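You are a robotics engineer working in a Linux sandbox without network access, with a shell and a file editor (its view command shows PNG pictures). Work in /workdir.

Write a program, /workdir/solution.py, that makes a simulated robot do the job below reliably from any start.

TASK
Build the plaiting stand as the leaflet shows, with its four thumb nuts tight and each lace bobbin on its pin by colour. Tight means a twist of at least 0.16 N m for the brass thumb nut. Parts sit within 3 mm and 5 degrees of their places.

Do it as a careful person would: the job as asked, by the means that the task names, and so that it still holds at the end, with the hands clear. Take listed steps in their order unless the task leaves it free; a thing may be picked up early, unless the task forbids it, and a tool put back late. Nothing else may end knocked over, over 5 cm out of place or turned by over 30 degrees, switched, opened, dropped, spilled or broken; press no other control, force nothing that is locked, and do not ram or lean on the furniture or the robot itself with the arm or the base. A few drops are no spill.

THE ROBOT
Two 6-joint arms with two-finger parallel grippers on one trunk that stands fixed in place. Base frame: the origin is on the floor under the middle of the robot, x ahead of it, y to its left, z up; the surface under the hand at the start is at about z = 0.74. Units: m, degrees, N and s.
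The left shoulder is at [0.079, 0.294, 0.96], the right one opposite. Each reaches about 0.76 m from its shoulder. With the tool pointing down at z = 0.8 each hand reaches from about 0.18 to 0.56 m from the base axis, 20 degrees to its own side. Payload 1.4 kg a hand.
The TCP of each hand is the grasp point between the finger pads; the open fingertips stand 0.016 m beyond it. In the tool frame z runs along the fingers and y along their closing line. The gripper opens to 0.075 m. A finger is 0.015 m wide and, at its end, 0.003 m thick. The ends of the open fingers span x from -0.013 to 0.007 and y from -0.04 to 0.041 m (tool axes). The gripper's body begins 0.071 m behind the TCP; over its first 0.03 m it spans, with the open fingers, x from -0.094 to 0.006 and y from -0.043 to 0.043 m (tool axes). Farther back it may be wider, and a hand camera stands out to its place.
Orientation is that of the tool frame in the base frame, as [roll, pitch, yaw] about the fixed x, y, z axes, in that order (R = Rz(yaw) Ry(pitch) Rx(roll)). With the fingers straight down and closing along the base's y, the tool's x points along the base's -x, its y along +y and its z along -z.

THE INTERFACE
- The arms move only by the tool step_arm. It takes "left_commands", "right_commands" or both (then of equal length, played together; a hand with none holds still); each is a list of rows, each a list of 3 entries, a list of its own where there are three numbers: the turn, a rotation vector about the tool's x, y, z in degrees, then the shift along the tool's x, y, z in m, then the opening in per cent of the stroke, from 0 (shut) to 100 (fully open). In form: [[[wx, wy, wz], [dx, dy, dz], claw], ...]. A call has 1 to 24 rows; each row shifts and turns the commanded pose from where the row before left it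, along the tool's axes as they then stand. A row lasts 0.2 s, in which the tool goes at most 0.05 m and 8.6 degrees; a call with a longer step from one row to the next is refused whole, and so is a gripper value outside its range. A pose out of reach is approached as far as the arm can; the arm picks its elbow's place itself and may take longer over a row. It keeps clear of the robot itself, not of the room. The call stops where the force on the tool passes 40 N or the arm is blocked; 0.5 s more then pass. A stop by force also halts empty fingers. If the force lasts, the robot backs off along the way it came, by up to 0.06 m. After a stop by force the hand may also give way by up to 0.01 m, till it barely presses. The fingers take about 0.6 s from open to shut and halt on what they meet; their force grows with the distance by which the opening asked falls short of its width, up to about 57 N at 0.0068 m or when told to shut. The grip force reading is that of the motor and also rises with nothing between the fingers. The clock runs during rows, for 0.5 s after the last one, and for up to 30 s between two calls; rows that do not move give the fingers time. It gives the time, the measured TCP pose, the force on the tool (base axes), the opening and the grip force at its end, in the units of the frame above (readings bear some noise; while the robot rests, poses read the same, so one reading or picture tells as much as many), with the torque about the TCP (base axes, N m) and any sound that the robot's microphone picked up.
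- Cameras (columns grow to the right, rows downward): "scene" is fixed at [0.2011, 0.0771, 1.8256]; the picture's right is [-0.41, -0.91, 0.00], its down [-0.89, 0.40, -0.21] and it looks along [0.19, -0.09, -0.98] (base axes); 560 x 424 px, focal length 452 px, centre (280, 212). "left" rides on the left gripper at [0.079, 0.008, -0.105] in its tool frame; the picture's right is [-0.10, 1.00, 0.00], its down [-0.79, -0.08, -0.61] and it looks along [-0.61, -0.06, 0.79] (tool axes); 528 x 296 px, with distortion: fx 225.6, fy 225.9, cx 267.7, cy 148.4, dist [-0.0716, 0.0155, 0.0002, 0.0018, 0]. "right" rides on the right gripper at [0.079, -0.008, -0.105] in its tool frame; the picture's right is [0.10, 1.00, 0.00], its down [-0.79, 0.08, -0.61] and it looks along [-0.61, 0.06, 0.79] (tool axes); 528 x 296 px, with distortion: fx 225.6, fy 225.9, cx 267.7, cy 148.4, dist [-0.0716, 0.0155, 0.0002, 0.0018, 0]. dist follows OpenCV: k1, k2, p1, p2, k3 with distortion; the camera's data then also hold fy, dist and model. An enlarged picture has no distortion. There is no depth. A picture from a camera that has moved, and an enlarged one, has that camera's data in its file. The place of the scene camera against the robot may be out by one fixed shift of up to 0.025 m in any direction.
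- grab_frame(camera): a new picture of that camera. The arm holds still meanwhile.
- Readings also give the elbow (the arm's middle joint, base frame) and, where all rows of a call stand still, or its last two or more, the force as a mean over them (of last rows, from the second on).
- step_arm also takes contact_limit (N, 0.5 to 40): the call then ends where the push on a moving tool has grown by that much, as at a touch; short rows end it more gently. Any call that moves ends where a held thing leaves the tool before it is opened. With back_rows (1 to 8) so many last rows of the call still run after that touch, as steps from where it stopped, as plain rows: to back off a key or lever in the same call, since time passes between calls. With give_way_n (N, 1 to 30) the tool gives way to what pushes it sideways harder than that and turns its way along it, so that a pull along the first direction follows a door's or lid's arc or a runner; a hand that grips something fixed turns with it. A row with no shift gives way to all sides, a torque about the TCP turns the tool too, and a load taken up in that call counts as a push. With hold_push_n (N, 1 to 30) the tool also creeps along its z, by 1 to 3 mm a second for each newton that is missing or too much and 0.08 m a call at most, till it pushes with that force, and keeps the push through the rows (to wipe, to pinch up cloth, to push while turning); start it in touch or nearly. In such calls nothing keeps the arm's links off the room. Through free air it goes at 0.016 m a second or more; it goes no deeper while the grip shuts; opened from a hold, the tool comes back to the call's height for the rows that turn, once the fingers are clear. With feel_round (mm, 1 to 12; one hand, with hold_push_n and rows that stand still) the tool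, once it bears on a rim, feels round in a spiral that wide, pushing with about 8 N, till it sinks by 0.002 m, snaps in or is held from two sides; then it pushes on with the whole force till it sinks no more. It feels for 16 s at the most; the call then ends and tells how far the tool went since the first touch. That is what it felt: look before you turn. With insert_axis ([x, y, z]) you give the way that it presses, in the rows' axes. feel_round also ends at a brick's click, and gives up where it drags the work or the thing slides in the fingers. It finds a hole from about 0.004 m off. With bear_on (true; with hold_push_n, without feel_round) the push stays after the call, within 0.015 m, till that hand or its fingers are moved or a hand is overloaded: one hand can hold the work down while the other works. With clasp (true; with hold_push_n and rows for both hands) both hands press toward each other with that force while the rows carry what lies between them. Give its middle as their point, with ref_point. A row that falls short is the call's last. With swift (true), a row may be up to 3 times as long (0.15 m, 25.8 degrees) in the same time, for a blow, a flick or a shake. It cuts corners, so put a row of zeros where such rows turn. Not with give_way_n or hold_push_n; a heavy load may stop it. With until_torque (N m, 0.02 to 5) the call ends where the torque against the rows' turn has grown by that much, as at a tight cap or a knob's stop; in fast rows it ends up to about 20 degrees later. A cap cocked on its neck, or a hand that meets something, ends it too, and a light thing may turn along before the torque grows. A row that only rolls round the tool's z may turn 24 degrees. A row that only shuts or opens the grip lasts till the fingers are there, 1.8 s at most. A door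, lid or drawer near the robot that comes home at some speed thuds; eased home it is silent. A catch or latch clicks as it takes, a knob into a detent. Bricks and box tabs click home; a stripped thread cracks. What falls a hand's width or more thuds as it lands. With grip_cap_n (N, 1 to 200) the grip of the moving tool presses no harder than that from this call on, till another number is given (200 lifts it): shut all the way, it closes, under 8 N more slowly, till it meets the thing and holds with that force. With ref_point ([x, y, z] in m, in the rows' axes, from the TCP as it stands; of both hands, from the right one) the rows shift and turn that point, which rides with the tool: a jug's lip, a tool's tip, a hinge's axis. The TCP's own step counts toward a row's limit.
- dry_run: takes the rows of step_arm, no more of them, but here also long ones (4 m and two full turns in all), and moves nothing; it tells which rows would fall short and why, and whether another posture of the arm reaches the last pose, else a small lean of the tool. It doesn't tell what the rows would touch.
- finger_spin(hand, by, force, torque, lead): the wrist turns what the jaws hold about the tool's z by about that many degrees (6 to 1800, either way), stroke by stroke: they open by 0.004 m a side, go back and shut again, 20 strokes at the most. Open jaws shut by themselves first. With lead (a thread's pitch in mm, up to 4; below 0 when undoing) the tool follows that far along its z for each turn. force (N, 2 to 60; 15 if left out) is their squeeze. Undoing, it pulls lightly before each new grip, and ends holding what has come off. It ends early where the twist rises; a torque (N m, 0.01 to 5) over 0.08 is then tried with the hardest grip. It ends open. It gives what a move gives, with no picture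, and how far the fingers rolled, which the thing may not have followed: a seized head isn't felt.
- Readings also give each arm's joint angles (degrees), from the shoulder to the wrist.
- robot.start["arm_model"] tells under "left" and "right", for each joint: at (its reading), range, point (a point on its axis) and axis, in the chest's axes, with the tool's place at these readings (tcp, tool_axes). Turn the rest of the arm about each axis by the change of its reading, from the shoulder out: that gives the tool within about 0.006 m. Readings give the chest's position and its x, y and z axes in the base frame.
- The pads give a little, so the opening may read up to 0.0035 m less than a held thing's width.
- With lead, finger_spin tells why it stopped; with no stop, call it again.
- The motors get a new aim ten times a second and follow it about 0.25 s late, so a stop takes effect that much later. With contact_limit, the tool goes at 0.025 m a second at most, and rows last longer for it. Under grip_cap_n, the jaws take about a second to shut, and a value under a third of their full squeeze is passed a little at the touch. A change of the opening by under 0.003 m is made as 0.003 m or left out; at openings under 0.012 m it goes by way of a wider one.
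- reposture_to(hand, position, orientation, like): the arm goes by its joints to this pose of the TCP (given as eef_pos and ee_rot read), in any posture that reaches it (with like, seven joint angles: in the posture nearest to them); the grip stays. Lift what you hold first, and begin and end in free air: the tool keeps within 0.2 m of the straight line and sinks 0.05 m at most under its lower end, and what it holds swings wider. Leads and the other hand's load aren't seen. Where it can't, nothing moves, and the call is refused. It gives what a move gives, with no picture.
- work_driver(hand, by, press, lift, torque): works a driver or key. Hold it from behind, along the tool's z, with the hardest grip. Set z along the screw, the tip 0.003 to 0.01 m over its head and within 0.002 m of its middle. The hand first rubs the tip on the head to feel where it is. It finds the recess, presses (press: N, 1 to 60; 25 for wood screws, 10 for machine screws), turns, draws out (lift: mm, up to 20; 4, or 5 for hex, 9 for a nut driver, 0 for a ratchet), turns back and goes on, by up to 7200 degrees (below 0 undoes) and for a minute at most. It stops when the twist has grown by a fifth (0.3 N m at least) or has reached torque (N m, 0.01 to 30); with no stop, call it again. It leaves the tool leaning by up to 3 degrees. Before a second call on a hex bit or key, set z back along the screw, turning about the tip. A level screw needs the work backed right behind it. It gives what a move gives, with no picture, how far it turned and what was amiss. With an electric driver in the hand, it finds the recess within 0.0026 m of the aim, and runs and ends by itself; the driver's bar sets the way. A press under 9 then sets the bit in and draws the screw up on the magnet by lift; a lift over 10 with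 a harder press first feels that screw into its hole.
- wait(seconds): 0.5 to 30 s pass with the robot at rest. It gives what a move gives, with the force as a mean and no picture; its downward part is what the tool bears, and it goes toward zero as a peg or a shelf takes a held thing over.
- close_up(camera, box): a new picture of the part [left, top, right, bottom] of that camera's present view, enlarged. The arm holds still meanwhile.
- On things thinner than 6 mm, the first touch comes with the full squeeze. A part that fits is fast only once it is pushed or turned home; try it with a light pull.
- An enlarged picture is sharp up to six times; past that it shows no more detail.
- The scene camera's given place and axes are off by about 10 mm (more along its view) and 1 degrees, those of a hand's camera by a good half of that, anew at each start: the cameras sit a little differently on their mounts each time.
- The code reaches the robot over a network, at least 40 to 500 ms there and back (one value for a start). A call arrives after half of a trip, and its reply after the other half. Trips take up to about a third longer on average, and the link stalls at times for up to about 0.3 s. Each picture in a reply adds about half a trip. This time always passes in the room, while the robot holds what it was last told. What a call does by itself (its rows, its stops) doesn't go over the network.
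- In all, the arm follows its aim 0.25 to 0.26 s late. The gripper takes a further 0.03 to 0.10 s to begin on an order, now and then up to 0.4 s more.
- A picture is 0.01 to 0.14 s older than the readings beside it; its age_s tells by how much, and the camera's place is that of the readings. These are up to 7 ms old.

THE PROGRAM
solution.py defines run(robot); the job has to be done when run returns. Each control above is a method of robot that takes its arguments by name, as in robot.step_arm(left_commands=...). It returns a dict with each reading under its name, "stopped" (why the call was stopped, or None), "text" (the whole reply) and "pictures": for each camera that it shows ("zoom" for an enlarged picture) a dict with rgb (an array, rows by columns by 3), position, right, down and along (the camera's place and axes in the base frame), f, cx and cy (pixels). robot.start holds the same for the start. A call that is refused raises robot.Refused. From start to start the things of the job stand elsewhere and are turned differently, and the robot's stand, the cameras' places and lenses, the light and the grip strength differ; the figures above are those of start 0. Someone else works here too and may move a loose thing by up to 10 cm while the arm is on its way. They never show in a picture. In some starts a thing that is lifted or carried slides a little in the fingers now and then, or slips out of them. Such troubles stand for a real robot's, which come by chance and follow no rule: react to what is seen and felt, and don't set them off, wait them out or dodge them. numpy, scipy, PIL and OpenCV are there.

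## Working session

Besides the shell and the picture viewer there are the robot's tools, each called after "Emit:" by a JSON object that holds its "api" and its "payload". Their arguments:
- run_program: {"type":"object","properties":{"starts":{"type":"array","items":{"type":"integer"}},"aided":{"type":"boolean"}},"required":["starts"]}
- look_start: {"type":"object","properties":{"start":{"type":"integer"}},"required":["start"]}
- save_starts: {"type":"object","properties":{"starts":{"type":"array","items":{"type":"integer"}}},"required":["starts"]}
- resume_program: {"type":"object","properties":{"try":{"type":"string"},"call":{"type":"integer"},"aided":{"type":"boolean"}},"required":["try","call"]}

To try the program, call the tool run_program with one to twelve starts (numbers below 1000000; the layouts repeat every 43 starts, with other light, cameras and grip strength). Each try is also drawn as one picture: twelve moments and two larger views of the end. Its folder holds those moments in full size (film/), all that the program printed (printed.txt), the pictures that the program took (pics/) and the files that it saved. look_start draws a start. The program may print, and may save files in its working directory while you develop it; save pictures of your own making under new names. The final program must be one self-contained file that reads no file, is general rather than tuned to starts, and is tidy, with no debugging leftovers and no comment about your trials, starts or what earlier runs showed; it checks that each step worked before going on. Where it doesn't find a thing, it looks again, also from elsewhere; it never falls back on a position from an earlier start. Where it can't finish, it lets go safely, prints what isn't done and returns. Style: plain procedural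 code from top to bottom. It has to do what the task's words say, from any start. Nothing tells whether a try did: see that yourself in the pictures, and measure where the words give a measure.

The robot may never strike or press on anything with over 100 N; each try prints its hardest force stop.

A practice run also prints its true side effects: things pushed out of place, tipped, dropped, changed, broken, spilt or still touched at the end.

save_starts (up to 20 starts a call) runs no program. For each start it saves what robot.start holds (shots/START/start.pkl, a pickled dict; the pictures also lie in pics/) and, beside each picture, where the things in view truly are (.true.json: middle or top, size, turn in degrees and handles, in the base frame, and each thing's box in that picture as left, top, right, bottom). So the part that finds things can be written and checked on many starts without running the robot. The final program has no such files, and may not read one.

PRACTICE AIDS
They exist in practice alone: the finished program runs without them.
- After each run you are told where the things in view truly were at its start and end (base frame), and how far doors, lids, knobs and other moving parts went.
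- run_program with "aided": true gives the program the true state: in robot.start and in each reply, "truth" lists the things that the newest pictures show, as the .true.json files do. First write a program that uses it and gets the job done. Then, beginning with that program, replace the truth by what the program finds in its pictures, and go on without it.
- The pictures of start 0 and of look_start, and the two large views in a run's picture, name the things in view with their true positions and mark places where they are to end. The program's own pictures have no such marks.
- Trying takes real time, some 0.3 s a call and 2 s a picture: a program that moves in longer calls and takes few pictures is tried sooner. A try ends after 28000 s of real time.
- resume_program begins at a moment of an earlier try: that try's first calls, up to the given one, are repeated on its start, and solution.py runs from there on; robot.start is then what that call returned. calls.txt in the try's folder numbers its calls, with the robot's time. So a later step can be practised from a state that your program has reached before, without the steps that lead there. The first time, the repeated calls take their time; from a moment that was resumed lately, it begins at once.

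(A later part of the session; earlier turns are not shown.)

```bash
cd /workdir/runs; for s in 4 6 7 13; do echo "=== $s"; python3 /workdir/dev/brief.py 036_start$s | grep -v '^ =set_nut' | cut -c1-520 | uniq | head -24; done
```

```text
=== 4
weight[left 10] i0.83(0.5,-2.9,0.0) g0.5 c36.7 |H137 a(1.2,-0.7,-10) s7.6 s-1.7 P0.8(-0.3,-0.2,0.1) =set_weight@145/242s
 weight[left 15] i0.86(0.9,1.3,-0.0) g2.3 c37.1 HOLD0.45(-0.2,-0.2,-0.4,-0.1,0.1,0.0) |H160 a(2.9,-0.7,-6.9) s0.9 P0.82(0.0,0.1,0.1) =set_weight@167/276s
 leg[right 35] i0.72(-5.7,2.6,-0.1) leg[right 35] i0.7(-1.9,0.4,-0.0) g-0.2 c17.1 HOLD0.32(-0.1,-0.4,-0.0,0.3,-0.0,-0.2) |H184 a(-0.3,-0.5,1.3) HOLD0.34(0.4,0.0,0.1,-0.0,0.1,0.0) a(0.1,2.0,2.0) HOLD0.31(0.0,-0.3,-0.0,0.2,0.0,-0.2) a(-0.4,0.6,2.0) HOLD0.31(-0.2,-0.3,-0.1,0.2,-0.1,-0.2) a(-0.6,-1.3,2.0) HOLD0.32(-0.1,-0.3,-0.1,0.2,-0.0,-0.2) a(-1.5,0.5,2.0) HOLD0.38(-0.2,-0.3,-0.0,0.2,-0.1,-0.2) a(-2.1,0.7,1.8) HOLD0.33(-0.3,-0.3,-0.1,0.2,-0.1,-0.2) a(-1.1,-0.0,2.1) HOLD0.39(-0.0,-0.3,-0.0,0.2,-0.0,-0.1) a(-1.3,0.2,1
 leg[right 45] i0.78(1.9,0.2,0.1) g0.0 c17.1 HOLD0.35(-0.7,-0.4,-0.1,0.2,-0.2,-0.3) |H331 a(1.1,1.8,1.2) HOLD0.45(-0.6,-0.4,-0.1,0.3,-0.2,-0.3) a(-0.6,1.4,1.0) HOLD0.48(-0.6,-0.4,-0.1,0.3,-0.1,-0.3) a(0.8,1.0,1.3) HOLD0.5(-0.6,-0.4,-0.1,0.3,-0.1,-0.3) a(-0.0,-0.6,1.5) HOLD0.48(-0.6,-0.3,-0.1,0.3,-0.1,-0.3) a(1.7,-0.9,1.3) HOLD0.5(-0.6,-0.3,-0.1,0.3,-0.1,-0.3) a(-0.7,-1.4,0.6) s14.5 a(1.1,-1.3,1.8) a(-0.7,-2.5,-11) s3.0 P0.72(-0.1,-0.0,-1.6) =set_leg@360/577s
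 leg[right 50] i0.82(-3.6,1.2,-0.1) g-0.5 c17.1 |H375 a(4.6,1.0,2.4) a(-0.4,-0.5,1.5) s15.4 a(-2.8,0.1,-5.9) s2.6 s2.6 P0.75(0.1,0.1,0.4) =set_leg@390/633s
 leg[right 25] i0.69(-3.3,3.5,-0.0) g3.5 TROUBLE THE FINGERS DO NOT GET ROUND THE LEG =trouble@400/651s
 leg[right 25] i0.79(-5.0,3.7,-0.1) leg[right 25] i0.81(0.3,0.1,0.1) g-0.3 c17.1 HOLD0.78(-1.2,-0.1,-0.2,-0.0,-0.3,0.0) |H418 a(-0.7,-0.3,-9.3) s1.0 P0.81(0.0,-0.2,-0.8) =set_leg@425/700s
 leg[right 50] i0.61(4.3,-1.3,0.2) g-1.3 c17.1 HOLD0.65(1.4,-0.1,0.1,0.0,0.3,-0.1) |H441 a(-0.8,-0.1,-9.8) s0.9 P0.75(0.0,0.0,0.2) =set_leg@448/743s
 top[left 10] i0.31(-1.5,-9.5,0.0) top[left 10] i0.85(-0.1,-1.2,0.3) g0.8 c59.8 STAND0.0/0.0(0.0,0.0,-0.9,-0.0,0.0,0.0) STAND0.0/0.0(0.0,0.0,-0.9,-0.0,0.0,0.0) SEEK STAND 0.69 [  78.5 -118.4   -1.5   -0.    -0.   -28.9] STAND0.0/0.0(0.0,0.0,-0.9,-0.0,0.0,0.0) STAND0.0/0.0(0.0,0.0,-0.9,-0.0,0.0,0.0) SEEK STAND 0.5 [  44.7 -109.6   -0.9   -0.    -0.    15.4] |H482 a(0.8,-0.1,-1.9) s18.8 s13.3 s6.7 s2.1 s2.1 P0.78(0.0,0.0,0.1) =set_top@493/817s
 nut[left 25] i0.86(-1.8,-0.3,-0.0) g0.4 c19.6 |H511 a(-1.5,-0.6,-3.7) a(-0.4,-0.7,-3.3) P0.77(-0.4,-0.4,-0.4) =placed_nut@522/866s
 nut[left 20] i0.84(-2.4,-0.9,-0.0) g0.6 c19.6 |H537 a(-1.8,-0.3,-3.5) P0.8(-0.2,-0.4,-0.3) =placed_nut@545/906s
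 nut[right 25] i0.8(4.7,-1.0,0.1) g-0.2 c18.9 |H562 a(-0.1,1.5,-5.5) P0.81(-0.2,0.0,-0.8) =placed_nut@570/950s
 TROUBLE NO WAY IS OPEN TO TAKE A NUT =trouble@572/983s
 TROUBLE NO WAY IS OPEN TO TAKE A NUT =trouble@573/1014s
 TROUBLE NO WAY IS OPEN TO TAKE A NUT =trouble@574/1045s
 TROUBLE NO WAY IS OPEN TO TAKE A NUT =trouble@575/1076s
 TROUBLE NO WAY IS OPEN TO TAKE A NUT =trouble@576/1107s
 TROUBLE NO WAY IS OPEN TO TAKE A NUT =trouble@577/1139s
 TROUBLE NO WAY IS OPEN TO TAKE A NUT =trouble@578/1170s
 TROUBLE NO WAY IS OPEN TO TAKE A NUT =trouble@579/1201s

=== 6
weight[left 10] i0.88(1.5,1.5,0.1) g-0.2 c36.5 |H98 a(0.3,-0.5,-8.5) s11.2 s1.0 P0.84(-0.1,-0.1,0.5) =set_weight@106/148s
 weight[left 10] i0.84(-0.9,-1.1,-0.0) g-0.6 c37.2 |H118 a(-0.6,-0.0,-9.7) s0.7 P0.84(-0.1,0.2,0.0) =set_weight@125/179s
 leg[right 50] i0.83(9.5,-2.3,0.0) leg[right 50] i0.86(0.5,0.3,0.1) g-2.6 c17.1 HOLD0.48(-0.0,0.0,-0.0,0.1,-0.0,-0.1) |H144 a(2.3,-0.8,-4.0) s9.7 HOLD0.63(1.8,0.0,0.4,0.0,0.4,0.0) a(0.1,0.4,-5.0) a(1.6,0.2,-5.4) a(2.7,-1.1,-5.3) a(4.7,-0.0,-5.3) a(0.3,0.4,-5.5) a(1.5,-1.2,-5.3) a(3.2,0.7,-5.8) a(-0.7,-0.1,-5.6) a(6.1,0.3,-5.5) a(4.7,-1.8,-5.9) a(3.3,-0.5,-5.6) |H188 a(-0.3,0.4,-5.6) s7.9 a(-0.4,-2.1,-5.7) a(-1.4,-0.6,-5.4) a(1.3,-0.7,-5.3) a(0.7,0.4,-5.3) a(-0.7,-3.9,-5.5) a(-0.2,-5.1,-5.2) a(-1.2,-6.1,-5.8) a(-2.0
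 leg[left 65] i0.84(7.5,-1.2,-0.0) leg[left 65] i0.84(-1.2,1.9,-0.1) g0.1 c17.1 HOLD0.45(0.1,-0.2,-0.0,0.2,0.0,-0.2) |H259 a(2.2,0.4,-8.4) s2.5 s2.4 P0.83(0.0,-0.1,-0.9) =set_leg@267/410s
 leg[right 35] i0.79(-3.2,4.2,-0.1) g1.0 c17.1 |H282 a(0.9,0.1,2.1) a(0.0,-1.5,-10) s2.1 s2.1 P0.82(0.0,0.0,-0.6) =set_leg@293/458s
 leg[left 55] i0.83(13,-1.3,0.0) TROUBLE THE LEFT HAND DID NOT GET THROUGH =trouble@301/481s
 leg[left 55] i0.76(8.5,1.4,0.0) leg[left 55] i0.86(-14,-0.1,5.9) leg[left 55] i0.87(-2.3,-2.2,0.4) g-0.4 c17.1 HOLD0.6(1.7,-0.0,0.3,0.0,0.2,-0.0) |H325 a(5.0,-1.5,-5.4) s-0.2 P0.79(0.0,-0.2,-0.2) =set_leg@332/535s
 top[left 10] i0.27(-12,-5.2,-0.0) top[left 10] i0.86(-0.2,-0.9,-0.4) g-0.8 c60.0 |H357 a(0.8,-0.3,-2.3) s11.9 s4.0 s1.3 P0.85(-0.1,0.0,-0.0) =set_top@366/589s
 nut[left 15] i0.83(-0.3,-2.2,-0.0) g0.2 c18.6 |H382 a(2.8,-0.1,-0.5) a(-0.8,-0.6,-3.4) P0.78(0.1,0.0,0.8) =placed_nut@393/629s
 nut[left 10] i0.8(-1.0,-0.9,-0.0) g0.1 c18.6 |H407 a(-1.2,-0.2,-4.1) P0.75(-0.0,-0.2,0.6) =placed_nut@415/664s
 nut[left 10] i0.82(-1.2,-1.2,-0.0) g0.6 c18.6 |H429 a(-0.4,-0.2,-3.3) P0.78(0.0,-0.0,0.3) =placed_nut@437/699s
 nut[left 10] i0.81(3.0,-2.6,-0.0) g-0.2 c18.6 |H451 a(0.2,-0.7,-3.5) P0.82(0.1,-0.1,1.0) =placed_nut@459/731s
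 guide[left 10] i0.86(1.4,-1.3,-0.0) g-0.7 c55.9 |H473 a(-0.5,0.8,-7.5) s1.4 P0.82(0.0,0.5,0.6) =set_guide@480/770s
 bobbin[left 20] i0.84(6.3,1.3,0.1) bobbin[left 20] i0.84(0.5,0.9,-0.0) g-0.1 c23.9 |H499 a(-0.1,0.2,-2.0) s15.8 a(1.5,-0.4,-7.5) s-1.0 P0.81(0.1,0.1,0.2) =set_bobbin@510/819s
 bobbin[right 50] i0.77(5.4,7.1,-1.0) bobbin[right 60] i0.76(0.5,0.2,-0.1) bobbin[right 60] i0.77(0.1,-0.5,0.1) bobbin[right 60] i0.8(0.9,-1.6,-0.1) bobbin[right 60] i0.76(-0.4,-0.7,0.0) bobbin[right 60] i0.77(0.3,0.2,-0.0) bobbin[right 60] i0.8(-0.1,0.6,-0.1) bobbin[right 60] i0.79(-0.0,1.7,-0.0)
=== 7
weight[left 25] i0.83(2.7,-1.4,0.2) g0.6 c36.0 |H98 a(0.2,-1.0,-7.4) s9.0 s-0.7 P0.82(0.0,0.0,0.6) =set_weight@106/167s
 weight[left 25] i0.86(2.3,1.6,0.0) g0.8 c37.1 |H119 a(-0.1,0.1,-9.8) s0.0 P0.81(-0.0,0.1,-0.0) =set_weight@126/201s
 leg[right 35] i0.82(-0.2,3.7,-0.1) g0.1 c17.3 |H141 a(0.4,-0.2,-13) s0.2 P0.81(0.1,-0.2,0.1) =set_leg@148/246s
 leg[right 50] i0.87(-3.3,1.1,-0.1) g1.3 c17.3 |H164 a(3.9,3.4,1.0) a(-1.1,-0.5,-8.8) s1.8 s1.4 P0.71(0.0,-0.0,0.3) =set_leg@175/296s
 leg[right 30] i0.79(3.2,1.1,-0.0) g-0.0 c17.3 |H190 a(0.5,-0.6,-4.2) s-0.5 P0.76(0.0,-0.2,-0.0) =set_leg@197/336s
 leg[right 35] i0.82(4.3,1.0,0.0) g1.5 c17.3 HOLD0.52(0.3,-0.0,0.0,0.0,0.1,-0.0) |H214 a(1.2,1.1,-1.0) s12.9 a(1.9,-0.2,-9.4) s-0.7 P0.73(0.0,0.2,0.2) =set_leg@225/385s
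 top[left 30] i0.35(-1.4,-12,0.0) top[left 30] i0.82(-0.6,-0.2,1.0) g0.0 c59.8 |H249 a(3.8,-2.3,1.3) a(2.0,-1.6,1.0) a(1.4,-0.2,1.0) a(1.5,0.2,0.7) a(-0.0,0.7,1.1) a(-0.2,1.6,1.0) a(-0.9,0.0,1.0) a(-2.3,2.3,0.8) a(-2.0,2.5,0.8) a(1.3,-1.2,0.8) a(-0.4,-0.0,0.8) a(-0.9,1.4,0.8) |H281 a(-0.7,0.1,-11) s2.2 s2.0 P0.77(0.1,-0.0,-0.1) =set_top@289/509s
 nut[right 40] i0.87(-0.6,-2.0,0.1) g-0.1 c19.8 HOLD0.63(-1.3,0.1,-1.1,0.0,-0.0,-0.0) |H303 a(1.1,-0.2,0.3) a(-0.1,-0.3,3.2) a(-1.0,-1.4,-0.7) a(-0.5,0.2,1.3) a(-1.6,-0.5,2.1) a(-3.0,-2.2,-1.1) a(-1.3,1.3,-3.6) P0.71(-0.3,0.4,-0.4) =placed_nut@329/578s
 nut[left 35] i0.84(-3.3,-2.3,-0.1) g0.1 c19.4 |H346 a(3.7,-1.6,-0.5) STAND0.47/0.66(0.1,-0.0,-0.1,0.0,0.0,-0.1) a(1.4,-1.2,-0.2) a(-3.4,1.5,-3.6) STAND0.44/0.68(-0.3,0.6,-0.2,-0.0,-0.0,0.0) P0.75(-0.2,-0.5,-0.4) =placed_nut@360/633s
 nut[left 30] i0.86(2.7,-0.3,-0.0) g0.5 c19.8 |H374 a(4.1,-2.2,-0.4) STAND0.48/0.79(-0.1,0.0,-0.1,-0.0,-0.0,0.0) a(3.1,-2.1,0.5) a(-3.9,2.9,-3.0) STAND0.49/0.82(-0.3,0.1,-0.1,-0.0,-0.0,0.1) a(-3.7,2.3,-3.2) STAND0.45/0.81(-0.1,-0.0,-0.0,0.0,-0.0,0.0) P0.78(0.1,0.1,0.4) =placed_nut@391/685s
 nut[left 25] i0.8(1.5,-2.6,-0.0) g0.1 c19.8 |H405 a(0.2,-0.7,-3.9) P0.74(-0.3,-0.5,0.4) =placed_nut@413/724s
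 guide[left 35] i0.88(0.0,-2.9,-0.1) g-0.4 c56.9 |H427 a(-0.5,0.4,-10) s1.5 P0.87(0.1,-0.3,1.2) =set_guide@434/766s
 bobbin[right 45] i0.86(0.3,-8.5,-0.0) bobbin[right 45] i0.87(0.5,-2.5,-0.0) g0.2 c24.8 |H451 a(4.9,2.0,-0.2) a(-3.2,-1.6,-12) s0.5 P0.8(0.1,-0.1,0.2) =set_bobbin@461/816s
 bobbin[left 45] i0.9(3.2,-6.8,0.2) bobbin[left 45] i0.89(-0.7,-1.0,0.0) g1.0 c24.5 |H481 a(1.5,-2.1,-6.7) s9.4 s3.4 s1.9 P0.77(-0.1,-0.3,0.5) =set_bobbin@490/871s
 bobbin[right 50] i0.91(-3.4,2.2,-0.0) g0.1 c24.5 |H505 a(3.6,2.4,0.4) a(-1.7,-0.8,-11) s1.0 P0.82(0.1,-0.0,0.3) =set_bobbin@515/920s
 bobbin[right 50] i0.82(7.4,-5.4,0.2) bobbin[right 50] i0.84(-9.2,6.1,-0.2) bobbin[right 50] i0.84(9.0,-7.6,0.1) bobbin[right 50] i0.83(-9.5,7.6,-0.1) bobbin[right 50] i0.84(11,-6.4,0.2) bobbin[right 50] i0.84(-10,6.2,-0.2) bobbin[right 50] i0.82(9.0,-6.1,0.2) bobbin[right 50] i0.84(-8.9,6.2,-0.1)
=== 13
weight[left -20] i0.74(2.1,-3.7,0.1) g3.1 TROUBLE THE FINGERS DO NOT GET ROUND THE WEIGHT =trouble@102/198s
 weight[left -20] i0.87(-1.1,4.7,-0.1) g0.3 c36.6 |H118 a(-0.3,-0.3,-9.9) s7.3 s0.7 P0.81(-0.1,0.1,0.8) =set_weight@126/261s
 weight[left -20] i0.87(1.9,3.3,0.1) g2.2 c36.2 STAND0.72/0.66(-4.0,-5.7,0.5,-0.0,0.0,-0.3) HOLD0.46(-0.1,-0.1,-0.4,-0.0,-0.0,-0.0) |H143 a(-0.6,-1.2,-4.6) s13.3 HOLD0.48(0.3,0.0,-0.1,-0.0,-0.0,-0.0) a(0.7,0.4,-8.2) s-2.3 P0.81(0.0,-0.1,0.2) =set_weight@154/323s
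 leg[right 10] i0.74(-0.5,3.2,-0.0) g-1.4 c17.2 |H172 a(2.7,-1.4,-1.1) s12.8 a(1.5,1.1,-8.3) s-0.7 P0.82(-0.0,0.0,-0.4) =set_leg@183/384s
 leg[right 20] i0.83(-1.0,1.7,-0.0) g-0.3 c17.2 |H197 a(-1.3,0.2,-11) s0.6 P0.78(0.1,-0.0,0.1) =set_leg@204/432s
 leg[right 10] i0.8(0.2,1.8,-0.0) g0.6 c17.0 |H218 a(-0.2,0.1,-9.1) s-1.1 P0.75(-0.0,0.0,-0.4) =set_leg@225/477s
 leg[right 10] i0.81(0.1,2.2,0.0) g-2.7 c17.2 |H241 a(1.4,0.4,8.0) a(-0.3,0.3,-5.0) s8.8 a(-0.5,1.4,7.9) a(-3.2,-0.4,8.1) HOLD0.54(-0.0,0.0,0.1,0.0,0.0,-0.0) a(-3.6,1.6,8.3) a(-3.5,1.1,8.3) a(-3.8,1.6,8.0) a(-5.0,-0.9,8.0) a(-0.2,-0.6,-5.4) s8.4 a(-1.6,0.5,-5.5) s8.1 a(-0.8,-0.5,-5.2) s8.4 a(-5.3,-0.6,7.8) |H287 a(0.7,-0.2,-6.0) s7.8 a(0.3,2.9,7.3) a(0.2,-2.3,7.6) a(-0.1,-4.9,7.2) a(0.1,0.4,-4.5) s9.2 a(2.7,0.0,9.1) a(0.8,-1.8,8.9) a(2.2,-4.2,8.7) a(2.2,-2.9,8.6) a(1.1,-0.1,-4.7) s9.2 a(1.4,-5.5,8.5) a(2.7,-3.2,8.8
 leg[right 35] i0.62(-2.9,1.0,-4.6) g-2.7 c17.2 |H424 a(1.0,-0.7,3.7) a(-0.7,0.9,3.7) a(-0.7,-0.3,3.7) a(-4.0,0.2,-8.8) s4.0 a(-3.8,-0.6,-8.8) s3.9 a(-0.3,-1.0,3.3) a(-0.3,-2.4,3.4) a(-3.4,0.4,-8.4) s4.0 s3.8 a(-0.5,-2.3,3.6) STAND0.3/0.68(-0.3,-0.8,0.0,0.0,-0.0,0.0) STAND0.51/0.72(3.5,-2.9,4.7,-0.1,0.0,0.2) a(-1.6,-0.5,-0.9) s13.0 STAND0.33/0.72(0.3,0.7,0.1,-0.0,0.0,0.0) STAND0.73/0.67(-3.4,2.5,-4.9,0.0,-0.1,-0.1) a(-0.7,-1.5,3.7) a(-3.0,0.5,-8.0) s4.2 s4.3 |H474 a(1.6,1.3,2.9) a(0.8,-2.1,-8.5) s3.8 s3.7 HOLD0.0(-
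 top[left 10] i0.84(-0.9,-2.3,-0.9) g-0.1 c60.0 |H507 a(1.1,-0.8,-0.7) a(-0.6,0.3,-5.3) s9.4 s3.2 s2.2 P0.8(-0.1,0.1,0.2) =set_top@518/1098s
 nut[right 30] i0.72(-3.3,0.3,-0.1) g0.8 c18.4 |H535 a(-0.0,0.4,-3.5) P0.73(-0.1,-0.2,1.1) =placed_nut@543/1157s
 nut[left 15] i0.78(-1.0,0.1,-0.0) g1.0 c19.7 |H558 a(-0.7,0.1,-3.0) P0.7(0.0,-0.1,0.9) =placed_nut@566/1206s
 nut[left 10] i0.76(4.8,-1.3,0.0) g1.0 c18.5 HOLD0.54(0.4,0.1,-0.0,0.0,-0.1,-0.0) |H582 a(0.2,0.2,-6.3) P0.69(0.1,-0.4,-1.0) =placed_nut@590/1258s
 nut[left 10] i0.8(-3.1,-4.2,-0.0) g-0.6 c18.5 |H606 a(1.1,-1.1,-0.2) a(0.0,0.2,-1.6) P0.67(-0.1,-0.3,1.6) =placed_nut@617/1313s
 TROUBLE NO CLEAR WAY FOR THE RIGHT HAND =trouble@620/1326s
 TROUBLE NO CLEAR WAY FOR THE RIGHT HAND =trouble@621/1332s
 TROUBLE NO CLEAR WAY FOR THE RIGHT HAND =trouble@622/1339s
 TROUBLE NO CLEAR WAY FOR THE RIGHT HAND =trouble@623/1347s
 TROUBLE NO CLEAR WAY FOR THE RIGHT HAND =trouble@624/1354s
 TROUBLE NO CLEAR WAY FOR THE RIGHT HAND =trouble@625/1360s
 TROUBLE NO CLEAR WAY FOR THE RIGHT HAND =trouble@626/1367s
 TROUBLE NO CLEAR WAY FOR THE RIGHT HAND =trouble@627/1374s
```

```bash
cd /workdir/src; wc -l *.py; cat a_base.py b_vision.py
```

```text
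  272 a_base.py
  271 b_vision.py
   12 build.py
  122 c_shapes.py
  139 d_world.py
   48 dbg.py
  132 e_calib.py
  218 f_find.py
  134 g_grip.py
  309 h_place.py
   89 i_nuts.py
  141 j_job.py
 1887 total
"""Builds the plaiting stand: weights, legs, top, thumb nuts, lace guide and bobbins.

Every part is found by fitting its outline to the hand cameras' pictures. The arms are first
calibrated on the stand's foot. One hand works at a time, while the other is parked.
Poses are 4 x 4 matrices in the base frame; shapes are written in millimetres.
"""
import functools
import itertools
from types import SimpleNamespace as Record

import cv2
import numpy as np
from scipy.optimize import least_squares, linear_sum_assignment
from scipy.spatial import ConvexHull
from scipy.spatial.transform import Rotation

MM = 0.001
DEG = np.pi / 180
UP = np.array([0.0, 0.0, 1.0])
DOWN = np.diag([-1.0, 1.0, -1.0])
SIDE = {"left": 1.0, "right": -1.0}
OTHER = {"left": "right", "right": "left"}

S = Record()    # what is known of the stand and the loose parts
ARM = {}        # what is known of each arm


class Trouble(Exception):
    """A step did not work."""


# ---------------------------------------------------------------- poses

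def pose(R=np.eye(3), p=(0, 0, 0)):
    T = np.eye(4)
    T[:3, :3], T[:3, 3] = R, p
    return T


def shift(x=0.0, y=0.0, z=0.0):
    return pose(p=(x, y, z))


def rx(a):
    c, s = np.cos(a * DEG), np.sin(a * DEG)
    return np.array([[1, 0, 0], [0, c, -s], [0, s, c]])


def ry(a):
    c, s = np.cos(a * DEG), np.sin(a * DEG)
    return np.array([[c, 0, s], [0, 1, 0], [-s, 0, c]])


def rz(a):
    c, s = np.cos(a * DEG), np.sin(a * DEG)
    return np.array([[c, -s, 0], [s, c, 0], [0, 0, 1]])


def turn(w):
    return cv2.Rodrigues(np.array(w, float))[0]


def rotvec(R):
    return Rotation.from_matrix(R).as_rotvec()


def inv(T):
    return pose(T[:3, :3].T, -T[:3, :3].T @ T[:3, 3])


def act(T, P):
    return np.asarray(P, float) @ T[:3, :3].T + T[:3, 3]


def nudge(T, d):
    """T shifted by d[:3] and turned by d[3:] about its own origin, in base axes."""
    return pose(turn(d[3:]) @ T[:3, :3], T[:3, 3] + d[:3])


def gap(A, B):
    """The nudge that takes B to A."""
    return np.r_[A[:3, 3] - B[:3, 3], rotvec(A[:3, :3] @ B[:3, :3].T)]


def length(v):
    return float(np.linalg.norm(v))


def heading(v):
    return np.arctan2(v[1], v[0]) / DEG


def lean(T):
    return np.arccos(np.clip(T[2, 2], -1, 1)) / DEG


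def is_lying(T):
    return bool(lean(T) > 50)


def tool_pose(p, yaw=0.0, tilt=0.0):
    """Fingers down, then tilted to point away along the heading yaw."""
    return pose(rz(yaw) @ ry(-tilt) @ DOWN, p)


# ---------------------------------------------------------------- kinematics

LIMITS = np.array([[-148, 173], [-88, 118], [22, 175], [-88, 88], [2, 178], [-118, 118.0]])
UPPER_ARM, FOREARM, WRIST, HAND = 0.264, np.array([0.245, 0, 0.06]), 0.074, np.array([0.044, 0, 0.1663])


def chain(hand, q):
    """Elbow, wrist and tool pose for the joint angles q."""
    s = SIDE[hand]
    R = rz(-s * q[0])
    shoulder = ARM[hand].base + 0.02 * R[:, 0]
    R = R @ ry(q[1])
    elbow = shoulder + UPPER_ARM * R[:, 2]
    R = R @ ry(q[2] - 90)
    wrist = elbow + R @ FOREARM
    R = R @ ry(q[3] - 90)
    p = wrist - WRIST * R[:, 2]
    R = R @ rx(s * (q[4] - 90)) @ rz(s * q[5]) @ DOWN
    return elbow, wrist, pose(R, p + R @ HAND)


def forward(hand, q):
    return chain(hand, q)[2]


def joints(hand, T):
    """Joint angles for the tool pose T; beyond its reach the arm is taken as stretched."""
    s = SIDE[hand]
    w = T[:3, 3] - T[:3, :3] @ HAND - ARM[hand].base
    swing = heading(w)
    M = rz(-swing) @ T[:3, :3] @ DOWN
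    pitch = np.arctan2(M[0, 2], M[2, 2]) / DEG
    roll = -np.arcsin(np.clip(M[1, 2], -1, 1)) / DEG
    spin = heading((ry(pitch) @ rx(roll)).T @ M[:, 0])
    r = np.hypot(w[0], w[1]) - 0.02 + WRIST * np.sin(pitch * DEG)
    z = w[2] + WRIST * np.cos(pitch * DEG)
    a, b, d = UPPER_ARM, length(FOREARM), max(np.hypot(r, z), 0.02)
    q2 = (np.arctan2(r, z) - np.arccos(np.clip((a * a + d * d - b * b) / (2 * a * d), -1, 1))) / DEG
    q3 = 180 - np.arccos(np.clip((a * a + b * b - d * d) / (2 * a * b), -1, 1)) / DEG + heading(FOREARM[[0, 2]])
    return np.array([-s * swing, q2, q3, pitch - q2 - q3 + 180, 90 + s * roll, s * spin])


def room(hand, T):
    """Degrees left to the nearest joint limit at the tool pose T; below zero out of reach."""
    q = joints(hand, T) - ARM[hand].offset
    return min((q - LIMITS[:, 0]).min(), (LIMITS[:, 1] - q).min())


def bearing(hand, p):
    return heading(np.asarray(p)[:2] - ARM[hand].base[:2])


# ---------------------------------------------------------------- moving the arms

STICTION = np.array([0.15, 0.5, 0.3, 0.2, 0.15, 0.2])   # degrees by which each joint trails its aim
STROKE = 0.075


def note(reply):
    """Takes over the readings of a reply."""
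    S.reply = reply
    for hand, arm in ARM.items():
        R = Rotation.from_euler("xyz", reply[hand + "_ee_rot"], degrees=True).as_matrix()
        arm.read = joints(hand, pose(R, reply[hand + "_eef_pos"]))
        arm.gap = reply[hand + "_finger_gap"]
    return reply


def tool(hand):
    return forward(hand, ARM[hand].read + ARM[hand].offset)


def camera(hand):
    return tool(hand) @ ARM[hand].mount


def holds(hand):
    """Whether the fingers still stand as far apart as when they took their part."""
    return ARM[hand].gap > ARM[hand].held - 5 * MM


def row(A, B, opening):
    D = inv(A) @ B
    return [(rotvec(D[:3, :3]) / DEG).tolist(), D[:3, 3].tolist(), float(np.clip(100 * opening / STROKE, 0, 100))]


def drive(hand, path, opening=None, free=True, **options):
    """Plays tool poses as rows, each joint led by its stiction. Returns why it stopped, if it did.

    A move through free air also tells how far the arm rests from its aim."""
    arm, rows = ARM[hand], []
    if opening not in (None, arm.opening):
        arm.opening, rows = opening, [row(np.eye(4), np.eye(4), opening)]
    last, aims, way = arm.read, [], np.zeros(6)
    for T in path:
        q = joints(hand, T) - arm.offset
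        step = q - last
        if np.abs(step).max() > 1e-6:
            way = np.clip(step / (0.1 * np.abs(step).max() + 0.02), -1, 1)
        aims.append(q + STICTION * way)
        last = q
    before = forward(hand, arm.aim)
    for q in aims:
        for T in line(before, forward(hand, q), 0.048, 8.3):
            rows.append(row(before, T, arm.opening))
            before = T
    for first in range(0, len(rows), 24):
        stopped = note(S.robot.step_arm(**{hand + "_commands": rows[first:first + 24]}, **options))["stopped"]
        if stopped:
            log("   stop:", hand, stopped)  #DBG
            arm.aim = arm.read.copy()
        if arm.part and not holds(hand):
            raise Trouble(f"the {arm.part.kind.name} has left the fingers")
        if stopped:
            return stopped
    arm.aim = aims[-1]
    if free:
        aim = arm.aim + 0.3 * np.abs(way) * (arm.read + STICTION * way - arm.aim)
        arm.aim = np.clip(aim, arm.read - STICTION - 0.6, arm.read + STICTION + 0.6)
    return None


def line(A, B, step=0.045, twist=8.0):
    d = gap(B, A)
    n = int(max(1, np.ceil(length(d[:3]) / step), np.ceil(length(d[3:]) / (twist * DEG))))
    return [nudge(A, d * k / n) for k in range(1, n + 1)]


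def swing(hand, A, B, step):
    """The way from A to B on which all joints turn evenly."""
    a, b = joints(hand, A), joints(hand, B)
    n = int(max(length(A[:3, 3] - B[:3, 3]) / step, np.abs(b - a).max() * 0.005 / step)) + 1
    return [forward(hand, a + (b - a) * k / n) for k in range(1, n + 1)]


def eased(hand, way, step):
    """Rows along the poses of way that gather speed, go step metres each, and slow down."""
    Q = np.array([joints(hand, T) for T in way])
    moved = np.linalg.norm(np.diff([T[:3, 3] for T in way], axis=0), axis=1)
    done = np.r_[0, np.cumsum(np.maximum(moved, np.abs(np.diff(Q, axis=0)).max(1) * 0.006) + 1e-9)]
    n = int(done[-1] / step) + (3 if done[-1] > step / 2 else 1)
    speed = np.minimum(np.minimum(np.arange(1, n + 1) / 2, np.arange(n, 0, -1) / 3), 1)
    return [forward(hand, [np.interp(d, done, q) for q in Q.T]) for d in done[-1] * np.cumsum(speed) / speed.sum()]


def glide(hand, goal, step=0.01, opening=None, **options):
    """A straight move of the tool."""
    start = tool(hand)
    return drive(hand, eased(hand, [start] + line(start, goal, 0.005, 2), step), opening, **options)


def stand_still(hand, rows=1, opening=None, **options):
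    arm = ARM[hand]
    if opening is not None:
        arm.opening = opening
    still = [row(np.eye(4), np.eye(4), arm.opening)] * rows
    return note(S.robot.step_arm(**{hand + "_commands": still}, **options))


def settle(hand, goal, across, upright=2.0 * MM, tries=5):
    """Repeats a small move until the tool is near enough to goal. Returns how far it is off sideways."""
    for attempt in range(tries + 1):
        miss = gap(tool(hand), goal)
        if attempt == tries or length(miss[:2]) < across and abs(miss[2]) < upright and length(miss[3:]) < 1.2 * DEG:
            return length(miss[:2])
        log("      settle", (miss / np.repeat([MM, DEG], 3)).round(1))  #DBG
        drive(hand, [goal])


# ---------------------------------------------------------------- shapes
# A shape is a list of pieces (form, weight, numbers). Pieces with a weight are looked for as edges
# in pictures; rods, boxes and hulls are solid, and hide what lies behind them.

def ring(r, z, x=0, y=0, w=1.0):
    return [("ring", w, x * MM, y * MM, z * MM, r * MM)]


def rod(r, z0, z1, x=0, y=0, w=1.0):
    return [("rod", w, x * MM, y * MM, z0 * MM, z1 * MM, r * MM)]


def edge(a, b, w=1.0):
    return [("edge", w, np.array(a) * MM, np.array(b) * MM)]


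def frame(hx, hy, z, x=0, y=0, w=1.0):
    c = [(x + hx, y + hy, z), (x - hx, y + hy, z), (x - hx, y - hy, z), (x + hx, y - hy, z)]
    return sum((edge(c[i], c[i - 1], w) for i in range(4)), [])


def box(hx, hy, z0, z1, x=0, y=0):
    return [("box", 0, x * MM, y * MM, z0 * MM, z1 * MM, hx * MM, hy * MM)]


def hull(points):
    return [("hull", 0, np.unique(ConvexHull(np.array(points) * MM).equations.round(6), axis=0))]


def shifted(shape, p):
    moves = {"edge": (p, p), "ring": (*p, 0), "rod": (*p, p[2], 0), "box": (*p, p[2], 0, 0)}
    return [(form, w, *(v + d for v, d in zip(a, moves[form]))) for form, w, *a in shape]


def outline(shape, eye, step):
    """Points along the shape's edges as seen from eye, with their directions and weights."""
    P, D, W = [], [], []
    for form, w, *a in shape:
        if not w:
            continue
        if form == "ring":
            x, y, z, r = a
            n = max(8, int(2 * np.pi * r / step))
            t = (np.arange(n) + 0.5) * 2 * np.pi / n
            P.append(np.column_stack([x + r * np.cos(t), y + r * np.sin(t), np.full(n, z)]))
            D.append(np.column_stack([-np.sin(t), np.cos(t), 0 * t]))
        elif form == "edge":
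            span = a[1] - a[0]
            n = max(1, int(length(span) / step))
            P.append(a[0] + np.outer(np.arange(1, n + 1) / (n + 1), span))
            D.append(np.tile(span / length(span), (n, 1)))
        else:
            x, y, z0, z1, r = a
            v = eye - [x, y, z0]
            n = max(1, int((z1 - z0) * length(v[:2]) / length(v) / step))
            t = np.arctan2(v[1], v[0]) + np.repeat([-1, 1], n) * np.arccos(r / max(r, length(v[:2])))
            z = np.tile(z0 + (z1 - z0) * np.arange(1, n + 1) / (n + 1), 2)
            P.append(np.column_stack([x + r * np.cos(t), y + r * np.sin(t), z]))
            D.append(np.tile(UP, (2 * n, 1)))
        W.append(np.full(len(P[-1]), w))
    return np.vstack(P), np.vstack(D), np.concatenate(W)


def hidden(shape, eye, P, grow):
    """Which of the points P the shape's solids, grown a little, hide from eye."""
    out = np.zeros(len(P), bool)
    d = eye - P + 1e-9
    for form, _, *a in shape:
        if form == "hull":
            rate = d @ a[0][:, :3].T
            t = (grow - a[0][:, 3] - P @ a[0][:, :3].T) / rate
            lo, hi = np.where(rate < 0, t, 0).max(1), np.where(rate > 0, t, 1).min(1)
        elif form in ("rod", "box"):
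            q = P - [a[0], a[1], 0]
            ends = [((a[2] - grow - q[:, 2]) / d[:, 2], (a[3] + grow - q[:, 2]) / d[:, 2])]
            if form == "box":
                ends += [((-a[4 + k] - grow - q[:, k]) / d[:, k], (a[4 + k] + grow - q[:, k]) / d[:, k]) for k in (0, 1)]
            else:
                flat = (d[:, :2] ** 2).sum(1)
                mid = -(q[:, :2] * d[:, :2]).sum(1) / flat
                half = np.sqrt(np.maximum(mid ** 2 - ((q[:, :2] ** 2).sum(1) - (a[4] + grow) ** 2) / flat, 0))
                ends.append((mid - half, mid + half))
            lo, hi = np.min(ends, 1).max(0), np.max(ends, 1).min(0)
        else:
            continue
        out |= np.minimum(hi, 1) > np.maximum(lo, 0)
    return out


# ---------------------------------------------------------------- pictures and edge fitting

def stated_pose(picture):
    u, _, v = np.linalg.svd(np.column_stack([picture["right"], picture["down"], picture["along"]]))
    return pose(u @ v, picture["position"])


def snap(hand, target, width):
    """An enlarged picture that shows about width metres round the point target."""
    arm = ARM[hand]
    p = act(inv(camera(hand)), target)
    xy = p[:2] / max(p[2], 0.02)
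    lens = arm.lens
    r2 = min(xy @ xy, 2.0)
    middle = xy * (1 + lens["dist"][0] * r2 + lens["dist"][1] * r2 * r2) * lens["f"] + [lens["cx"], lens["cy"]]
    size = np.array(lens["rgb"].shape[1::-1], float)
    half = size / 2 * np.clip(width / max(p[2], 0.02) * lens["f"] / size[0], 1 / 6, 1)
    middle = np.clip(middle, half, size - half)
    corners = np.round(np.r_[middle - half, middle + half]).astype(int).tolist()
    got = S.robot.close_up(camera=hand, box=corners)["pictures"]["zoom"]
    hands = [(gripper(round(ARM[h].gap, 3)), tool(h)) for h in ARM]
    return Record(img=got["rgb"].astype(np.float32), f=got["f"], c=np.array([got["cx"], got["cy"]]) - 0.5,
                  hand=hand, read=arm.read.copy(), eye=camera(hand), hands=hands, fields={})


def pixels(pic, P):
    Q = act(inv(pic.eye), P)
    return Q[..., :2] / np.maximum(Q[..., 2:], 1e-3) * pic.f + pic.c


def inside(pic, uv, rim=3):
    return ((uv > rim) & (uv < np.array(pic.img.shape[1::-1]) - 1 - rim)).all(-1)


def sample(img, uv):
    flat = np.asarray(uv, np.float32).reshape(-1, 2)
    padded = np.vstack([flat, np.zeros((-len(flat) % 256, 2), np.float32)])
    out = cv2.remap(img, padded.reshape(-1, 256, 2), None, cv2.INTER_LINEAR, borderMode=cv2.BORDER_REPLICATE)
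    return out.reshape(len(padded), -1)[:len(flat)].reshape(*uv.shape[:-1], -1)


def unhidden(pic, X, others):
    ok = np.ones(len(X), bool)
    for shape, T in others:
        back = inv(T)
        ok[ok] = ~hidden(shape, act(back, pic.eye[:3, 3]), act(back, X[ok]), 0.7 * MM)
    return ok


def share_shown(shape, T, pic, others):
    """How much of the shape's outline lies in the picture and is not hidden."""
    return len(visible(shape, T, pic, 4, list(others) + pic.hands)[0]) / (len(visible(shape, T, pic, 4, [], -999)[0]) + 1)


def visible(shape, T, pic, spacing, others, rim=3):
    """The shape's edge points that the picture shows: places, pixels, normals and weights."""
    eye = act(inv(T), pic.eye[:3, 3])
    P, D, W = outline(shape, eye, spacing * length(eye) / pic.f)
    X = act(T, P)
    uv = pixels(pic, X)
    ok = inside(pic, uv, rim)
    ok[ok] = ~hidden(shape, eye, P[ok], -0.15 * MM)
    ok[ok] = unhidden(pic, X[ok], others)
    t = pixels(pic, X[ok] + 1e-4 * D[ok] @ T[:3, :3].T) - uv[ok]
    n = np.column_stack([-t[:, 1], t[:, 0]]) / (np.linalg.norm(t, axis=1)[:, None] + 1e-9)
    return X[ok], uv[ok], n, W[ok]


def edge_field(pic, blur):
    """Local edge direction as a doubled angle, of about unit size on clear edges."""
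    if blur not in pic.fields:
        g = cv2.GaussianBlur(pic.img, (0, 0), 0.8)
        gx, gy = cv2.Sobel(g, -1, 1, 0) / 8, cv2.Sobel(g, -1, 0, 1) / 8
        xx, yy, xy = (gx * gx).sum(2), (gy * gy).sum(2), (gx * gy).sum(2)
        F = np.dstack([xx - yy, 2 * xy]) / (xx + yy + (1.5 + 0.03 * g.mean(2)) ** 2)[..., None]
        F = cv2.GaussianBlur(F, (0, 0), blur) * np.sqrt(1 + 0.4 * blur ** 2)
        F /= np.maximum(1, np.linalg.norm(F, axis=2))[..., None]
        F[[0, -1]] = F[:, [0, -1]] = 0
        pic.fields[blur] = F.astype(np.float32)
    return pic.fields[blur]


def grid(half, step, a=(1, 0, 0), b=(0, 1, 0)):
    k = np.arange(-int(half / step), int(half / step) + 1) * step
    return (k[:, None, None] * np.array(a, float) + k[None, :, None] * np.array(b, float)).reshape(-1, 3)


def scan(shape, T, pic, shifts, blur, others=(), spacing=6):
    """How well the outline lies on the picture's edges, for each shift of the pose T."""
    X, _, n, W = visible(shape, T, pic, spacing, others, -20)
    if len(X) < 8:
        return np.zeros(len(shifts))
    want = np.column_stack([n[:, 0] ** 2 - n[:, 1] ** 2, 2 * n[:, 0] * n[:, 1]]) * (W / W.sum())[:, None]
    Q = act(inv(pic.eye), X).astype(np.float32)[None] + (shifts @ pic.eye[:3, :3]).astype(np.float32)[:, None]
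    got = sample(edge_field(pic, blur), Q[..., :2] / Q[..., 2:] * np.float32(pic.f) + pic.c.astype(np.float32))
    return got.reshape(len(shifts), -1) @ want.ravel().astype(np.float32)


def find_edges(pic, uv, n, reach):
    """For each point: how far along its normal the best edge lies, and how clear that is."""
    k = np.arange(-int(reach) - 3, int(reach) + 4)
    along = np.array([-1.5, 0, 1.5])[:, None] * np.column_stack([n[:, 1], -n[:, 0]])[:, None, None]
    P = sample(pic.img, uv[:, None, None] + k[:, None, None] * n[:, None, None] + along).mean(2)
    level = P.mean((1, 2), keepdims=True) + 1
    P = level / 1.6 * (P / level) ** 1.6    # nearer to linear light, in which blur does not shift an edge
    g = np.linalg.norm(2 * (P[:, 3:-1] - P[:, 1:-3]) + P[:, 4:] - P[:, :-4], axis=2) / 8
    k, a, b, c = k[3:-3], g[:, :-2], g[:, 1:-1], g[:, 2:]
    score = np.where((b >= a) & (b > c), np.sqrt(b) * np.exp(-(k / reach) ** 2), 0)
    i, j = np.arange(len(uv)), score.argmax(1)
    a, b, c = a[i, j], b[i, j], c[i, j]
    clear = b * b / (b * b + (1.5 + 0.02 * level.ravel()) ** 2)
    return k[j] + np.clip(0.5 * (a - c) / np.minimum(a - 2 * b + c, -1e-6), -0.5, 0.5), clear * (score[i, j] > 0)


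def fit(shape, T, pics, doubt, reaches=(6, 4, 3, 2), others=(), axes=np.eye(3), start=np.zeros(3)):
    """Moves the pose T, at first by start, till the outline lies on the pictures' edges.

    doubt is how far the pose may be off, in mm and degrees along and about the axes.
    Returns the pose and the share of the outline that was found."""
    prior, T, both = T, shift(*start) @ T, np.kron(np.eye(2), axes)
    trust = both @ np.diag((np.asarray(doubt) * np.repeat([MM, DEG], 3)) ** -2.0) @ both.T
    for reach in reaches:
        J, miss, weight, total = [], [], [], 0.0
        for pic in pics:
            X, uv, n, W = visible(shape, T, pic, 4, list(others) + pic.hands)
            if len(X):
                off, clear = find_edges(pic, uv, n, reach)
                Q = act(inv(pic.eye), X)
                g = np.column_stack([n, -(n * Q[:, :2]).sum(1) / Q[:, 2]]) * (pic.f / Q[:, 2:]) @ pic.eye[:3, :3].T
                J.append(np.hstack([g, np.cross(X - T[:3, 3], g)]))
                miss.append(off)
                weight.append(W * clear)
                total += W.sum()
        if total < 8:
            return T, 0.0
        J, miss, weight, d = np.vstack(J), np.concatenate(miss), np.concatenate(weight), np.zeros(6)
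        pull = trust @ gap(prior, T)
        shared = max(0.3, 0.1 * MM * np.median(np.linalg.norm(J[:, :3], axis=1)))   # pixels of error common to all points
        for scale in np.maximum(reach / np.array([1, 1.5, 2, 3, 3]), 1.0):
            w = weight / (1 + ((miss - J @ d) / scale) ** 2) ** 2 / ((1.5 * scale) ** 2 + shared ** 2 * weight.sum())
            d = np.linalg.solve(J.T @ (J * w[:, None]) + trust, J.T @ (w * miss) + pull)
        T = nudge(T, d)
    return T, float(weight @ np.exp(-0.5 * (miss - J @ d) ** 2) / total)


def peaks(scores, shifts, count, apart):
    """The best shifts that lie at least apart from each other."""
    scores, out = scores.copy(), []
    for _ in range(count):
        i = scores.argmax()
        if scores[i] <= 0:
            break
        out.append((float(scores[i]), shifts[i]))
        scores[np.linalg.norm(shifts - shifts[i], axis=1) < apart] = 0
    return out


def locate(shape, T, pics, doubt, reach, others=(), axes=np.eye(3)):
    """Searches reach metres round the pose T across the first picture, then fits in all."""
    pic = pics[0]
    ray = T[:3, 3] - pic.eye[:3, 3]
    pixel = length(ray) / pic.f
    a = np.cross(ray, pic.eye[:3, 1])
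    a /= length(a)
    blur = 2.0 if reach < 50 * pixel else 3.0
    shifts = grid(reach, max(blur * pixel, reach / 30), a, np.cross(ray, a) / length(ray))
    scores = scan(shape, T, pic, shifts, blur, list(others) + pic.hands)
    best = fit(shape, T, pics, doubt, (5, 4, 3, 2, 2), others, axes)
    for score, d in peaks(scores, shifts, 3, 6 * pixel):
        if score > 0.7 * scores.max():
            got = fit(shape, T, pics, doubt, (10, 7, 5, 3, 2, 2), others, axes, d)
            best = max(best, got, key=lambda g: g[1])
    return best


def colour(pic, X, others=()):
    """The median colour at those of the points X that the picture shows."""
    uv = pixels(pic, X)
    ok = inside(pic, uv) & unhidden(pic, X, list(others) + pic.hands)
    return np.median(sample(pic.img, uv[ok]), axis=0) + 1 if ok.sum() > 2 else None
```

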